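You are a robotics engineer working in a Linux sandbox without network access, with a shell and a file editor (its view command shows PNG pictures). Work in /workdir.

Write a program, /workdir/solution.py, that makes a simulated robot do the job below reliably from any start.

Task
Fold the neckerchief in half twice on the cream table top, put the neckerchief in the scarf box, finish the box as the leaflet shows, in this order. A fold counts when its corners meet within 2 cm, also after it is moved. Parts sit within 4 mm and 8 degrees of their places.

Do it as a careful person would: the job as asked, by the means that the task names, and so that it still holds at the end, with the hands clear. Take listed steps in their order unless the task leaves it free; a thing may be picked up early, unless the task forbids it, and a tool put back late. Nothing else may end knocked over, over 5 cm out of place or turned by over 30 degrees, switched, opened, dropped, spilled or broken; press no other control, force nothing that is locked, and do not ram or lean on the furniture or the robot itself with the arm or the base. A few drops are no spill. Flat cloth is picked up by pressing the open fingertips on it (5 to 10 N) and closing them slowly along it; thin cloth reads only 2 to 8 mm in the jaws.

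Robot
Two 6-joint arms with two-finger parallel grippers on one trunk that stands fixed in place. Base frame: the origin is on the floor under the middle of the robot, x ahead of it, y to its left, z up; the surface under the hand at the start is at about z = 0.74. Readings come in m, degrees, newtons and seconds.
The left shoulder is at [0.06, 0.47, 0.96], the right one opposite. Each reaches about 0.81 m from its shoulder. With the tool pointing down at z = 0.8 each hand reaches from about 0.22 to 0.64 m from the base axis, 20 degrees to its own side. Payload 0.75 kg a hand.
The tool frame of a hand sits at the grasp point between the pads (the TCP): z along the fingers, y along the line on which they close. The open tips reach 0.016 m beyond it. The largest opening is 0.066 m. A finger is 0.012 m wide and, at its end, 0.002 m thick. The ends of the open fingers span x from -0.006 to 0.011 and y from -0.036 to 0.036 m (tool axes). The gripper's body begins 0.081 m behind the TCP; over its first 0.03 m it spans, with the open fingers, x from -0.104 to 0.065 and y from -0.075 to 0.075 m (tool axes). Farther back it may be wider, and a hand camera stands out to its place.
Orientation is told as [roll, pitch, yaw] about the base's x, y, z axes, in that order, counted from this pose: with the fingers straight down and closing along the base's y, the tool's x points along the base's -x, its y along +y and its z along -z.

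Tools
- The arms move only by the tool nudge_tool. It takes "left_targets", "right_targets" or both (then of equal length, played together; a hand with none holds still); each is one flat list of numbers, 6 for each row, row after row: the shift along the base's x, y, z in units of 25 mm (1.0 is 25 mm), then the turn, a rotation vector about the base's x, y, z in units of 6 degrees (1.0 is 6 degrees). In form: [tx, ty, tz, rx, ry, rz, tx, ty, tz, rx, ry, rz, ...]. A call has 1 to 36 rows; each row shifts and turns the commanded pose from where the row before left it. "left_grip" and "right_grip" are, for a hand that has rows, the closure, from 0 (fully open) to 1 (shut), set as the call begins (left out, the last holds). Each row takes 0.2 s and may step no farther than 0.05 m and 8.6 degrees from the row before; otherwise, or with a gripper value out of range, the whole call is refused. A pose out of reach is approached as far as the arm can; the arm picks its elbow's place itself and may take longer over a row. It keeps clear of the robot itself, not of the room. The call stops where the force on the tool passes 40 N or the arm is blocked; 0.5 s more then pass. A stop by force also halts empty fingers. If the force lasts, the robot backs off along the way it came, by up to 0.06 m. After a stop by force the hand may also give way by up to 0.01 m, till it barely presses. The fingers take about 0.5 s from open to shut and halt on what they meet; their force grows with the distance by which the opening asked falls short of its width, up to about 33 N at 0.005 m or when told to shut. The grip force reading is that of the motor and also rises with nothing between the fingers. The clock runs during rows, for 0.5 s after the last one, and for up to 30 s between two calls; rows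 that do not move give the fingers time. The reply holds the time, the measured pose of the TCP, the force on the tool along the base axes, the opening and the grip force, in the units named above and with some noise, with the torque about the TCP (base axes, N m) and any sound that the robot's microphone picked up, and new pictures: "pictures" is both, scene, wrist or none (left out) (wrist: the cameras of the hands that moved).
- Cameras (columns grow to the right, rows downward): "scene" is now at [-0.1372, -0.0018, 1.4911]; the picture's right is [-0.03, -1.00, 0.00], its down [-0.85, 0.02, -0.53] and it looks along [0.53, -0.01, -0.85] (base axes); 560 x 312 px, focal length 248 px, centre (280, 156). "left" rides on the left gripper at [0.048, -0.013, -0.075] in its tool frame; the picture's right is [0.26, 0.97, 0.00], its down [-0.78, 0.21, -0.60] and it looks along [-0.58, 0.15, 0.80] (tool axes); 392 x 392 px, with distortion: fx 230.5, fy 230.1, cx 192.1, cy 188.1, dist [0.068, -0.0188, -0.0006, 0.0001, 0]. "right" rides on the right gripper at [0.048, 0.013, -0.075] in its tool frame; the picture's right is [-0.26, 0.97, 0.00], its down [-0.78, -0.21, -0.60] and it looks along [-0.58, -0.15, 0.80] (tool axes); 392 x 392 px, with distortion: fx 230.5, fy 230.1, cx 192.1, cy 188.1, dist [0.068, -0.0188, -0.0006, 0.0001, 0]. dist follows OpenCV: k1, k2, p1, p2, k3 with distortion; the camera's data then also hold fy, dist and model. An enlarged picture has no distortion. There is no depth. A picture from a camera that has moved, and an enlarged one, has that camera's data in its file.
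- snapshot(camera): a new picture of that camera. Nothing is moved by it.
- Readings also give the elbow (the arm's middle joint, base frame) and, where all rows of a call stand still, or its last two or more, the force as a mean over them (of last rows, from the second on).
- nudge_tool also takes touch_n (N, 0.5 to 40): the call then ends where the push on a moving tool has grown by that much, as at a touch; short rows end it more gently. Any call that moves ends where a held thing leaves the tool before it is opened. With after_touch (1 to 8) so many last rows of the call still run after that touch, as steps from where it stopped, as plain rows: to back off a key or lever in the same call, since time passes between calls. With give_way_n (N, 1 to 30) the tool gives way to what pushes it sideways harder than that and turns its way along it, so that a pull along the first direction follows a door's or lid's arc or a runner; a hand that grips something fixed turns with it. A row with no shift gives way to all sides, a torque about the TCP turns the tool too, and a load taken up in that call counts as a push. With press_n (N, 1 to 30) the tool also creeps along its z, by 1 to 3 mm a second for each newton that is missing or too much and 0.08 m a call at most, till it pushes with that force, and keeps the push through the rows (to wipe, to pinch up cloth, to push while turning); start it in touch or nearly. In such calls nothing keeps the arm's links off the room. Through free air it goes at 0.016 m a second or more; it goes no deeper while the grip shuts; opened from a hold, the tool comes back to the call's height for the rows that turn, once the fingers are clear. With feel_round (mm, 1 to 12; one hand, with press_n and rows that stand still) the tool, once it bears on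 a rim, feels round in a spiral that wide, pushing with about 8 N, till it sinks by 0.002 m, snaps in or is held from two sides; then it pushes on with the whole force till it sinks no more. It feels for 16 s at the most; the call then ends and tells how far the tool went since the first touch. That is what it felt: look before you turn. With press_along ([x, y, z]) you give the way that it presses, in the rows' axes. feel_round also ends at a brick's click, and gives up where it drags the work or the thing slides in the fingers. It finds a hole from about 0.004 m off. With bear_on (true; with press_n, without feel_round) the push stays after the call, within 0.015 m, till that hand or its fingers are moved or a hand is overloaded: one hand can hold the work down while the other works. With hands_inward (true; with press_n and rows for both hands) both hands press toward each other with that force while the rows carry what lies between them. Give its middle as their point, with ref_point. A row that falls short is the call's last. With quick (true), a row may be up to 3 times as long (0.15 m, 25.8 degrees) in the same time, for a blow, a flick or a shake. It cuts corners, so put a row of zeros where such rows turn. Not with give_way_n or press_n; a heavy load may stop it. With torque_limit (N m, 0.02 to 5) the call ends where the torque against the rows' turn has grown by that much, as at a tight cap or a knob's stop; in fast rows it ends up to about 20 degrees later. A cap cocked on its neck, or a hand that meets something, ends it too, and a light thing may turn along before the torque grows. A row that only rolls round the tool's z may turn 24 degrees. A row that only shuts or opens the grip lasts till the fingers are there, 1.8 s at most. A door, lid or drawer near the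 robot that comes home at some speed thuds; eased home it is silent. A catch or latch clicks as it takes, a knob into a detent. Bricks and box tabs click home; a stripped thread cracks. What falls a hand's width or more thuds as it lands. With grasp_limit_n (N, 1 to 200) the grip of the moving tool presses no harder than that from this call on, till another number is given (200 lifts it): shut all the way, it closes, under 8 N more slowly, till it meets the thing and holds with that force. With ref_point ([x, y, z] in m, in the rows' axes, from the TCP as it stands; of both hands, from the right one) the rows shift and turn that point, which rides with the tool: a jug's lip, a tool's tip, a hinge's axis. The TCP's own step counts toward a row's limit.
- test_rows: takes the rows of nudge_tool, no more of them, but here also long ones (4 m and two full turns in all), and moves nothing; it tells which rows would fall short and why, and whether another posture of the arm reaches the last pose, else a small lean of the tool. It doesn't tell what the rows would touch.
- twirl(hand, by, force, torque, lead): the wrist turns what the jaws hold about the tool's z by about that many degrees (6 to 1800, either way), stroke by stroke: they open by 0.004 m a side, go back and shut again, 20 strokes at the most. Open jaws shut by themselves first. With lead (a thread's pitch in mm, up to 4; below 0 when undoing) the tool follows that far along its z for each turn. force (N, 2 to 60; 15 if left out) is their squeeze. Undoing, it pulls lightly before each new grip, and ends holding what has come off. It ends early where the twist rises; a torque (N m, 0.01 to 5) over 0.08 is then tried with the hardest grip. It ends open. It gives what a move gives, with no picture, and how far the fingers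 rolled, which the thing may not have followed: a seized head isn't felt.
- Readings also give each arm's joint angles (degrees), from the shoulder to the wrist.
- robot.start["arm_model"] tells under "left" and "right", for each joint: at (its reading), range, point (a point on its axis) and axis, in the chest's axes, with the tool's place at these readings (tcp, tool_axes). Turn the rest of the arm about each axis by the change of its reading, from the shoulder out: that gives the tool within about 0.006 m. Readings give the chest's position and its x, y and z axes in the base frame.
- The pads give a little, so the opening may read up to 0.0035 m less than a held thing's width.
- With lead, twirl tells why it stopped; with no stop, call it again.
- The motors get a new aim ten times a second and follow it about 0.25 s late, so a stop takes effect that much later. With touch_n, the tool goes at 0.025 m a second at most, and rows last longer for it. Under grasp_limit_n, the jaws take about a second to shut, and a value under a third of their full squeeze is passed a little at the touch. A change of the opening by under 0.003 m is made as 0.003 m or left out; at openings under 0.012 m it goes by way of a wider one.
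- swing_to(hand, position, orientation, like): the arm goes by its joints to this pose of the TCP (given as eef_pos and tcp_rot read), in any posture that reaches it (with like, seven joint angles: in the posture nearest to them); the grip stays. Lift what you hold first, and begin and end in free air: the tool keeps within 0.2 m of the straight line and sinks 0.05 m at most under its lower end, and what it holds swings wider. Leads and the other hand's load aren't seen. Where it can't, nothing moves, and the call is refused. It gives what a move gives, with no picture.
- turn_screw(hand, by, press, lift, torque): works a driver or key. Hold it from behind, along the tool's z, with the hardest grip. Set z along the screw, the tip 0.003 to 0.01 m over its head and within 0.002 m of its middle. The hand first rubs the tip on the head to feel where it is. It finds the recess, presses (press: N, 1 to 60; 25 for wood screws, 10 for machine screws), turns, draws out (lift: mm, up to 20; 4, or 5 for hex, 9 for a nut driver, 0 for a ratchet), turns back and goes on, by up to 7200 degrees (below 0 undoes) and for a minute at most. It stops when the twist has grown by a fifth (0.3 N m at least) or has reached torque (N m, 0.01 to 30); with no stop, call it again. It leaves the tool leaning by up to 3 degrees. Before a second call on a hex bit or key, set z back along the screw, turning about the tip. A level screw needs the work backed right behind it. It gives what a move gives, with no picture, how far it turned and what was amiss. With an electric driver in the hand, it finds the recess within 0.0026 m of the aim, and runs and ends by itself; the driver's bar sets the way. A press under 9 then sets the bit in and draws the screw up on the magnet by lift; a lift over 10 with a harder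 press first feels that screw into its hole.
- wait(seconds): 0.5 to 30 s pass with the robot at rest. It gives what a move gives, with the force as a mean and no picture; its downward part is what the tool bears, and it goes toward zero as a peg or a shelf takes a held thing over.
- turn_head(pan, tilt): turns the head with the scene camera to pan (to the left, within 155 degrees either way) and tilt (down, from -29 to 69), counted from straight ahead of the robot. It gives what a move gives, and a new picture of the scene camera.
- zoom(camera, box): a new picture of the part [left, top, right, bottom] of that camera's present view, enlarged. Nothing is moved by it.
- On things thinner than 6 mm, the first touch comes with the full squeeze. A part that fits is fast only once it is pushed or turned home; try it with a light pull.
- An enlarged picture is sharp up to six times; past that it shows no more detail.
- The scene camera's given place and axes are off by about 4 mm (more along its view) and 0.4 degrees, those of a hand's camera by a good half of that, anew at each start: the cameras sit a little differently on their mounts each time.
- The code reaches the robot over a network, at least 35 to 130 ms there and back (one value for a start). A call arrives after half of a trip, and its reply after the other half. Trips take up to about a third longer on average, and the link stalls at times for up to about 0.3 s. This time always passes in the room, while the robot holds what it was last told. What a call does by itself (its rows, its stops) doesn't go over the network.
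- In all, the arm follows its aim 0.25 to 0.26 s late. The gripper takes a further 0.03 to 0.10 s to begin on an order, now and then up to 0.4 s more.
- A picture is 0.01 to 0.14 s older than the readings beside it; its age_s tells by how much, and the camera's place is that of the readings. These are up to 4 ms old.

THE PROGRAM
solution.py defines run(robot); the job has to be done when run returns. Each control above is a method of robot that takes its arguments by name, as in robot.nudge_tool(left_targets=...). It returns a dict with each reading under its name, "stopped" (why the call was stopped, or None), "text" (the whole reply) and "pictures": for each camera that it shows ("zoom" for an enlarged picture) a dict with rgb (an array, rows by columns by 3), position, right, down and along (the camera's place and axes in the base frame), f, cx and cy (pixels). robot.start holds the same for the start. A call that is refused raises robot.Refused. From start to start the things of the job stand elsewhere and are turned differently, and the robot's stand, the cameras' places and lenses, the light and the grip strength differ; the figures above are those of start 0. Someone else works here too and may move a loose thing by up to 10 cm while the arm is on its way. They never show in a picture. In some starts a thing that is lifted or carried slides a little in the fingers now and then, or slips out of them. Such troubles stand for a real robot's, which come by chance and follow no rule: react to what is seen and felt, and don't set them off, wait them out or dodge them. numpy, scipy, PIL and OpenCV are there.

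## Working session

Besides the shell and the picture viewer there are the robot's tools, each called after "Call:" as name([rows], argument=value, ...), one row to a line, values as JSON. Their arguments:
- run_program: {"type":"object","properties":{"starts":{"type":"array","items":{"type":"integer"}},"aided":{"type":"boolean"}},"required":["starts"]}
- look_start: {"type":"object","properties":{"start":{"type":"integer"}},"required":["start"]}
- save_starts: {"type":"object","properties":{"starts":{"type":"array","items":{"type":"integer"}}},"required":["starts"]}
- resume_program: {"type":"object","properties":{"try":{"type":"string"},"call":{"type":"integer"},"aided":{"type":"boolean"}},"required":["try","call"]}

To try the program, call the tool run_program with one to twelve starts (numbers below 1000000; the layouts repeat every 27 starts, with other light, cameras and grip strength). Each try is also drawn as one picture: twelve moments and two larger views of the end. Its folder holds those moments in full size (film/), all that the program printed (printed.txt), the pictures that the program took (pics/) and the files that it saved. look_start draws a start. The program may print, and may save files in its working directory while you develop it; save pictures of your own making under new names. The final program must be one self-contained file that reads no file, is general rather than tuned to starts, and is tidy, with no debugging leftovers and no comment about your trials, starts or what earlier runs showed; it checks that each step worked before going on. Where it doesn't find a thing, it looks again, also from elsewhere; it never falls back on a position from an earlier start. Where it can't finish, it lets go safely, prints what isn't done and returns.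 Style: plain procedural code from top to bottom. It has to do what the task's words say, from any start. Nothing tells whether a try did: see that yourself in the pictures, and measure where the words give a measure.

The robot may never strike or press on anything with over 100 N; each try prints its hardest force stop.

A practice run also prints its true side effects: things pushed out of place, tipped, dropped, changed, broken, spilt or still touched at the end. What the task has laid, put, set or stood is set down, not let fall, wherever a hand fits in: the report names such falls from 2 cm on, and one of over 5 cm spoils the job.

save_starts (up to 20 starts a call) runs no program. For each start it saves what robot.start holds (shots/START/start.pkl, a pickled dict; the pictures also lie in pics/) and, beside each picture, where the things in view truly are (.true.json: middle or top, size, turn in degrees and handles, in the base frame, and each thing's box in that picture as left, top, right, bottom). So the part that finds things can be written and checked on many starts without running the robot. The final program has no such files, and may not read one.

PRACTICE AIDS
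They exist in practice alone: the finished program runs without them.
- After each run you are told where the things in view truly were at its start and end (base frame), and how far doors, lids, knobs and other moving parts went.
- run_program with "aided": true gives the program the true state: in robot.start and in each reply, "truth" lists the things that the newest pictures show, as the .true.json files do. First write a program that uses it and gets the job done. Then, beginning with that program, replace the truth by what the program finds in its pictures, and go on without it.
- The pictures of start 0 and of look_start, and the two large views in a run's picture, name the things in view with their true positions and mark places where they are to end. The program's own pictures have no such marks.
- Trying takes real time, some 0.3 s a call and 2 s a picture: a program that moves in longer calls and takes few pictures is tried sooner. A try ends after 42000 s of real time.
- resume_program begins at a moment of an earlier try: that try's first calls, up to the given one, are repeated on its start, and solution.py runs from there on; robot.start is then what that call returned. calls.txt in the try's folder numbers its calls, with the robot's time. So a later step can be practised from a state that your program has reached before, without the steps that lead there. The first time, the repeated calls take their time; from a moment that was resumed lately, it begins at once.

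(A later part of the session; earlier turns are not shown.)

```bash
cd /workdir; ls dev; wc -l dev/*.py
```

```text
arm.py
base0.py
build.py
ed.py
m_all.py
m_cal.py
m_g.py
m_look.py
m_t.py
m_u.py
m_x.py
m_y.py
mock.py
off.py
p1_core.py
p2_calib.py
p3_see.py
p4_gifts.py
p5_lid.py
p6_print.py
p7_cloth.py
p7b_fold.py
p7c_job.py
p8_dev.py
vis.py
x_util.py
    14 dev/arm.py
    38 dev/base0.py
    12 dev/build.py
     8 dev/ed.py
    16 dev/m_all.py
    15 dev/m_cal.py
    12 dev/m_g.py
    16 dev/m_look.py
    14 dev/m_t.py
    12 dev/m_u.py
    25 dev/m_x.py
     9 dev/m_y.py
    37 dev/mock.py
    66 dev/off.py
   445 dev/p1_core.py
   217 dev/p2_calib.py
   171 dev/p3_see.py
   457 dev/p4_gifts.py
   171 dev/p5_lid.py
   205 dev/p6_print.py
   319 dev/p7_cloth.py
   312 dev/p7b_fold.py
   174 dev/p7c_job.py
    82 dev/p8_dev.py
    67 dev/vis.py
    13 dev/x_util.py
  2927 total
```

```bash
cd /workdir; cat dev/p1_core.py
```

```text
"""Folds the neckerchief twice, packs it and five small gifts into the scarf box, and puts the lid on.

All lengths are in metres in the base frame and all angles in degrees, joint angles (radians) apart.
"""
import cv2
import numpy as np
from scipy.ndimage import map_coordinates
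from scipy.optimize import least_squares
from scipy.spatial import ConvexHull
from scipy.spatial.transform import Rotation

HANDS = ("left", "right")
SIDE = {"left": 1, "right": -1}
OTHER = {"left": "right", "right": "left"}
JOINTS = [0, 1, 3, 4, 5, 6]                 # the third of the seven readings is no joint
UP = np.array([0.0, 0.0, 1.0])
FINGERS_DOWN = np.diag([-1.0, 1.0, -1.0])
TIP = 0.016                                 # fingertips beyond the TCP
JAWS = 0.066                                # widest opening

W = {}                                      # the robot, its last reply and all that has been measured


class Trouble(Exception):
    """A step that cannot be finished."""


# ---------------------------------------------------------------- geometry

def unit(v):
    v = np.asarray(v, float)
    return v / max(np.linalg.norm(v), 1e-12)


def dist(a, b):
    return float(np.linalg.norm(np.asarray(a, float) - np.asarray(b, float)))


def wrap(angle, period=360.0):
    return (angle + period / 2) % period - period / 2


def heading(angle):
    return np.array([np.cos(np.radians(angle)), np.sin(np.radians(angle))])


def bearing(v):
    return float(np.degrees(np.arctan2(v[1], v[0])))


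def turn(rotvec):
    return cv2.Rodrigues(np.asarray(rotvec, float))[0]


def turn_of(matrix):
    return Rotation.from_matrix(matrix).as_rotvec()


def frame(position, rotation=None):
    T = np.eye(4)
    T[:3, 3] = position
    if rotation is not None:
        T[:3, :3] = rotation
    return T


def apply(T, points):
    return np.asarray(points, float) @ T[:3, :3].T + T[:3, 3]


def shifted(T, by):
    return frame(T[:3, 3] + by, T[:3, :3])


def above(xy, height):
    """The point that lies `height` over the table at xy."""
    return np.array([xy[0], xy[1], W["table"] + height])


def flat_frame(place, height=0.0):
    """The frame of a thing that lies level at place = (x, y, yaw)."""
    return frame(above(place, height), turn(UP * np.radians(place[2])))


def tool_pose(point, yaw, lean=0.0, toward=None, depth=TIP):
    """The TCP pose that has the point `depth` along the fingers at `point`.

    The jaws close across the direction `yaw`; the fingers lean by `lean` toward the direction `toward`.
    """
    axis = np.append(heading((yaw if toward is None else toward) - 90), 0)
    R = turn(axis * np.radians(lean)) @ turn(UP * np.radians(yaw)) @ FINGERS_DOWN
    return frame(np.asarray(point, float) - depth * R[:, 2], R)


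def between(A, B, t):
    R = turn(t * turn_of(B[:3, :3] @ A[:3, :3].T)) @ A[:3, :3]
    return frame(A[:3, 3] * (1 - t) + B[:3, 3] * t, R)


def gap(A, B):
    """The distance and the angle between two poses."""
    return dist(A[:3, 3], B[:3, 3]), float(np.degrees(np.linalg.norm(turn_of(B[:3, :3] @ A[:3, :3].T))))


# ---------------------------------------------------------------- the arms

def load_arms(start):
    chest = np.array(start["chest position"])
    for hand in HANDS:
        model = start["arm_model"][hand]
        W[hand] = {
            "at": np.radians(model["at"])[JOINTS],
            "range": np.radians(model["range"])[JOINTS],
            "axes": np.array([unit(model["axis"][j]) for j in JOINTS]),
            "points": np.array(model["point"])[JOINTS] + chest,
            "tool": frame(model["tcp"] + chest, Rotation.from_matrix(np.array(model["tool_axes"]).T).as_matrix()),
            "offsets": np.zeros(6),         # true joint angles minus their readings
            "base": np.eye(4),              # true place of the whole arm, from its given one
            "mount": np.eye(4),             # true place of the hand's camera, from its given one
        }


def chain(hand, q):
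    """The tool pose at the joint angles q, with each joint's axis and a point on it."""
    arm, T, axes, points = W[hand], np.eye(4), [], []
    for axis, point, angle in zip(arm["axes"], arm["points"], q - arm["at"]):
        axes.append(T[:3, :3] @ axis)
        points.append(apply(T, point))
        R = turn(axis * angle)
        T = T @ frame(point - R @ point, R)
    return T @ arm["tool"], np.array(axes), np.array(points)


def shoulder(hand):
    return W[hand]["points"][1]


def outward(hand, point):
    """The direction from the hand's shoulder to a point."""
    return bearing(np.asarray(point)[:2] - shoulder(hand)[:2])


def solve_arm(hand, goal, seed=None, margin=3.0):
    """True joint angles, elbow up, that give the pose; None if the arm cannot take it."""
    goal = np.linalg.inv(W[hand]["base"]) @ goal
    if seed is None:
        waist = np.radians(outward(hand, goal[:3, 3] - 0.2 * goal[:3, 2])) * W[hand]["axes"][0][2]
        q = np.array([waist, 0.3, 1.4, 0.0, 1.2, 0.0])
        T, axes, _ = chain(hand, q)
        x = turn(np.cross(goal[:3, 2], T[:3, 2])) @ goal[:3, 0]
        q[5] = np.arctan2(np.cross(T[:3, 0], x) @ axes[5], T[:3, 0] @ x)
    else:
        q = np.array(seed)
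    for _ in range(40):
        T, axes, points = chain(hand, q)
        error = np.r_[goal[:3, 3] - T[:3, 3], 0.2 * turn_of(goal[:3, :3] @ T[:3, :3].T)]
        if np.linalg.norm(error) < 2e-5:
            break
        J = np.vstack([np.cross(axes, T[:3, 3] - points).T, 0.2 * axes.T])
        step = np.linalg.solve(J.T @ J + 1e-5 * np.eye(6), J.T @ error)
        q += step * min(1.0, 0.3 / np.abs(step).max())
    else:
        return None
    if seed is None:
        q[5] = wrap(q[5], 2 * np.pi)
    low, high = W[hand]["range"].T
    room = np.radians(margin)
    if (q < low + room).any() or (q > high - room).any():
        return None
    if q[2] < np.radians(20) + room or q[2] > np.radians(155):
        return None                         # stretched or folded up
    if margin >= 0 and (q[4] < np.radians(12) or abs(q[3]) > np.radians(100)):
        return None                         # close to a wrist flip
    return q


def reaches(hand, *poses, margin=3.0):
    """Whether the arm can pass through these poses, one after the other."""
    q = None
    for T in poses:
        q = solve_arm(hand, T, q, margin)
        if q is None:
            return False
    return True


def read_joints(hand, reply=None):
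    return np.radians((reply or W["reply"])[hand + "_joint angles"])[JOINTS]


def read_pose(hand, reply=None):
    reply = reply or W["reply"]
    R = Rotation.from_euler("xyz", reply[hand + "_tcp_rot"], degrees=True).as_matrix()
    return frame(reply[hand + "_eef_pos"], R @ FINGERS_DOWN)


def correction(hand, q, errors):
    """What takes a pose as read at the joint readings q to the true one."""
    return errors["base"] @ chain(hand, q + errors["offsets"])[0] @ np.linalg.inv(chain(hand, q)[0])


def pose(hand):
    """The true pose of the TCP."""
    return correction(hand, read_joints(hand), W[hand]) @ read_pose(hand)


def tips(hand):
    return apply(pose(hand), [0, 0, TIP])


def yaw_of(hand):
    """The yaw that the hand has once its lean is taken out, within half a turn of the way from its shoulder."""
    R = pose(hand)[:3, :3]
    R = turn(unit(np.cross(R[:, 2], -UP)) * np.arccos(np.clip(-R[2, 2], -1, 1))) @ R
    out = outward(hand, tips(hand))
    return out + wrap(bearing(-R[:, 0]) - out)


def opening(hand):
    return W["reply"][hand + "_grip_width"]


# ---------------------------------------------------------------- moving

def nudge(rows, grips=None, **options):
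    """One call of nudge_tool. rows: for each hand (n, 6) steps in metres and radians; grips: openings."""
    scale = np.array([1 / 0.025] * 3 + [np.degrees(1) / 6] * 3)
    for hand, steps in rows.items():
        options[hand + "_targets"] = (np.asarray(steps, float) * scale).ravel().tolist()
    for hand, width in (grips or {}).items():
        options[hand + "_grip"] = float(np.clip(1 - width / JAWS, 0, 1))
    W["reply"] = W["robot"].nudge_tool(**options)
    return W["reply"]


def still(hands, count=1, grips=None, **options):
    return nudge({hand: np.zeros((count, 6)) for hand in hands}, grips, **options)


def play(postures, rest=0, grips=None, **options):
    """Takes the arms through true joint angles, one set a row, and then rests for some rows."""
    rows = {}
    for hand, path in postures.items():
        poses = [chain(hand, q - W[hand]["offsets"])[0] for q in path]
        poses.insert(0, chain(hand, read_joints(hand))[0])
        poses[0][:3, 3] = read_pose(hand)[:3, 3]
        rows[hand] = [np.r_[B[:3, 3] - A[:3, 3], turn_of(B[:3, :3] @ A[:3, :3].T)] for A, B in zip(poses, poses[1:])]
        rows[hand] += [np.zeros(6)] * rest
    count = len(next(iter(rows.values())))
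    calls = -(-count // 36)
    for k, part in enumerate(np.array_split(np.arange(count), calls)):
        chosen = {key: value for key, value in options.items() if key != "pictures" or k == calls - 1}
        reply = nudge({hand: [steps[i] for i in part] for hand, steps in rows.items()}, grips, **chosen)
        if reply["stopped"]:
            break
    return reply


def posture(hand):
    return read_joints(hand) + W[hand]["offsets"]


def glide(paths, step=0.03, **options):
    """Moves each hand along straight lines through its list of poses; the hands keep time."""
    now = {hand: pose(hand) for hand in paths}
    postures = {hand: [posture(hand)] for hand in paths}
    for goals in zip(*paths.values()):
        gaps = [gap(now[hand], goal) for hand, goal in zip(paths, goals)]
        count = int(np.ceil(max(max(d / step, a / (24.0 if options.get("quick") else 7.0), 0.01) for d, a in gaps)))
        for hand, goal in zip(paths, goals):
            for i in range(1, count + 1):
                q = solve_arm(hand, between(now[hand], goal, i / count), postures[hand][-1], margin=-3.0)
                if q is None:
                    raise Trouble(f"the {hand} arm cannot follow its path")
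                postures[hand].append(q)
            now[hand] = goal
    return play({hand: path[1:] for hand, path in postures.items()}, **options)


def swing(goals, step=0.04, **options):
    """Moves the hands by their joints to these poses, never lower on the way than at the lower end."""
    ends = {}
    for hand, goal in goals.items():
        ends[hand] = solve_arm(hand, goal, margin=0.0)
        if ends[hand] is None:
            raise Trouble(f"the {hand} arm cannot reach {np.round(goal[:3, 3], 2)}")
    t = np.linspace(0, 1, 25)[:, None]
    count = 1
    for hand, end in ends.items():
        poses = [chain(hand, q)[0] for q in posture(hand) * (1 - t) + end * t]
        pace = max(max(d / step, a / 7.5) for d, a in map(gap, poses, poses[1:]))
        count = max(count, int(np.ceil(pace * 24)))
    postures = {}
    for hand, end in ends.items():
        t = np.linspace(0, 1, count + 1)[1:, None]
        floor = min(pose(hand)[2, 3], goals[hand][2, 3])
        postures[hand] = []
        for q in posture(hand) * (1 - t) + end * t:
            T = W[hand]["base"] @ chain(hand, q)[0]
            raised = solve_arm(hand, shifted(T, UP * (floor - T[2, 3])), q, -3.0) if T[2, 3] < floor else None
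            postures[hand].append(q if raised is None else raised)
    return play(postures, **options)


def settle(goals, within=0.002, tries=3, **options):
    """Corrects what sag and friction have left between the hands and their goals."""
    for _ in range(tries):
        off = [hand for hand in goals if gap(pose(hand), goals[hand])[0] > within]
        if not off:
            break
        glide({hand: [goals[hand]] for hand in off}, step=0.01, rest=1, **options)


def rest_pose(hand):
    return tool_pose(shoulder(hand) + [0.24, 0.2 * SIDE[hand], 0.06], 0)


def park(*hands, **options):
    """Takes the hands up and out to the sides, where they hide nothing from the head camera."""
    hands = [hand for hand in hands if gap(pose(hand), rest_pose(hand))[0] > 0.03]
    low = {hand: [shifted(pose(hand), UP * (W["table"] + 0.13 - tips(hand)[2]))]
           for hand in hands if tips(hand)[2] < W["table"] + 0.11}
    low = {hand: path for hand, path in low.items() if reaches(hand, pose(hand), *path, margin=-3.0)}
    if low:
        glide(low)
    if hands:
        swing({hand: rest_pose(hand) for hand in hands}, **options)


# ---------------------------------------------------------------- the cameras

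def given_frame(picture):
    axes = np.stack([picture["right"], picture["down"], picture["along"]], 1)
    return frame(picture["position"], Rotation.from_matrix(axes).as_matrix())


def view_of(picture, camera):
    """A picture together with the true place of its camera."""
    view = {"rgb": picture["rgb"], "camera": camera, "given": given_frame(picture), "dist": picture.get("dist"),
            "f": np.array([picture["f"], picture.get("fy", picture["f"])]),
            "centre": np.array([picture["cx"], picture["cy"]])}
    if camera != "scene":
        view["q"] = read_joints(camera)
        view["tool"] = pose(camera)
        view["opening"] = opening(camera)
    view["T"] = camera_frame(view, W[camera])
    return view


def camera_frame(view, errors):
    T = view["given"] @ errors["mount"]
    return T if view["camera"] == "scene" else correction(view["camera"], view["q"], errors) @ T


def distort(view, xy):
    if view["dist"] is None:
        return xy
    k1, k2, p1, p2, k3 = view["dist"]
    x, y = xy[..., 0], xy[..., 1]
    r = np.minimum(x * x + y * y, 2.5)
    gain = 1 + k1 * r + k2 * r ** 2 + k3 * r ** 3
    return np.stack([x * gain + 2 * p1 * x * y + p2 * (r + 2 * x * x),
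                     y * gain + p1 * (r + 2 * y * y) + 2 * p2 * x * y], -1)


def project(view, points, T=None):
    """Pixel coordinates of points; the middle of the first pixel is (0.5, 0.5)."""
    T = view["T"] if T is None else T
    local = (np.asarray(points, float) - T[:3, 3]) @ T[:3, :3]
    return distort(view, local[..., :2] / np.maximum(local[..., 2:], 1e-3)) * view["f"] + view["centre"]


def rays(view, pixels):
    seen = (np.asarray(pixels, float) - view["centre"]) / view["f"]
    xy = seen.copy()
    for _ in range(6):
        xy += seen - distort(view, xy)
    return np.concatenate([xy, np.ones_like(xy[..., :1])], -1) @ view["T"][:3, :3].T


def on_level(view, pixels, height):
    """Where the rays through these pixels pass at `height` over the table."""
    way, eye = rays(view, pixels), view["T"][:3, 3]
    return eye + way * ((W["table"] + height - eye[2]) / np.minimum(way[..., 2:], -1e-3))


def sample(image, pixels):
    return map_coordinates(image, [pixels[..., 1] - 0.5, pixels[..., 0] - 0.5], order=1, mode="nearest")


def in_picture(view, pixels, border=1):
    rows, columns = view["rgb"].shape[:2]
    return ((pixels > border) & (pixels < np.array([columns, rows]) - border)).all(-1)


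def look():
    W["overview"] = view_of(W["robot"].snapshot(camera="scene")["pictures"]["scene"], "scene")
    return W["overview"]


def look_at(points, border=0.02):
    """An enlarged picture from the head camera that shows these points and a border round them."""
    wide = W["overview"]
    points = np.atleast_2d(points)
    pixels = project(wide, np.vstack([points + d for d in np.vstack([np.eye(3), -np.eye(3)]) * border]))
    size = np.array(wide["rgb"].shape[1::-1])
    half = size / 2 * np.clip((np.ptp(pixels, axis=0) / size).max(), 1 / 6, 0.9)
    middle = np.clip((pixels.min(0) + pixels.max(0)) / 2, half, size - half)
    box = np.round(np.r_[middle - half, middle + half]).astype(int).tolist()
    return view_of(W["robot"].zoom(camera="scene", box=box)["pictures"]["zoom"], "scene")


def hand_view(hand):
    """The picture that came with the last reply, or a new one."""
    pictures = W["reply"]["pictures"]
    return view_of((pictures if hand in pictures else W["robot"].snapshot(camera=hand)["pictures"])[hand], hand)


def plan_of(view, low, high, height, cell):
    """The picture redrawn from above at `height` over the table: rows go with x, columns with y."""
    x, y = np.meshgrid(np.arange(low[0], high[0], cell), np.arange(low[1], high[1], cell), indexing="ij")
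    pixels = project(view, np.stack([x, y, np.full_like(x, W["table"] + height)], -1))
    where = (pixels - 0.5).astype(np.float32)
    return cv2.remap(view["rgb"], where[..., 0], where[..., 1], cv2.INTER_LINEAR), in_picture(view, pixels)


def learn_tint(view):
    """Notes the colour of the cream table top in this camera: colours are told relative to it."""
    rgb, seen = plan_of(view, (0.25, -0.6), (0.7, 0.6), 0.0, 0.005)
    colours = rgb[seen].astype(float)
    light = colours[:, 1] > 0.7 * np.percentile(colours[:, 1], 90)
    W[view["camera"]]["tint"] = np.median(colours[light], 0)


def colour(view, rgb=None, blur=0.8):
    """Redness, blueness and lightness (logarithms; the table top has zero of each)."""
    rgb = cv2.GaussianBlur((view["rgb"] if rgb is None else rgb).astype(np.float32), (0, 0), blur)
    tint = W[view["camera"]]["tint"]
    r, g, b = np.moveaxis(np.log(rgb / tint + 0.04), -1, 0) - np.log(1.04)
    return r - g, b - g, np.maximum(np.maximum(r, g), b)


def navy(view, rgb=None):
    red, blue, light = colour(view, rgb)
    return (blue - red > 0.4) & (red < 0.05) & (blue > 0.25) & (light < -0.1)
```

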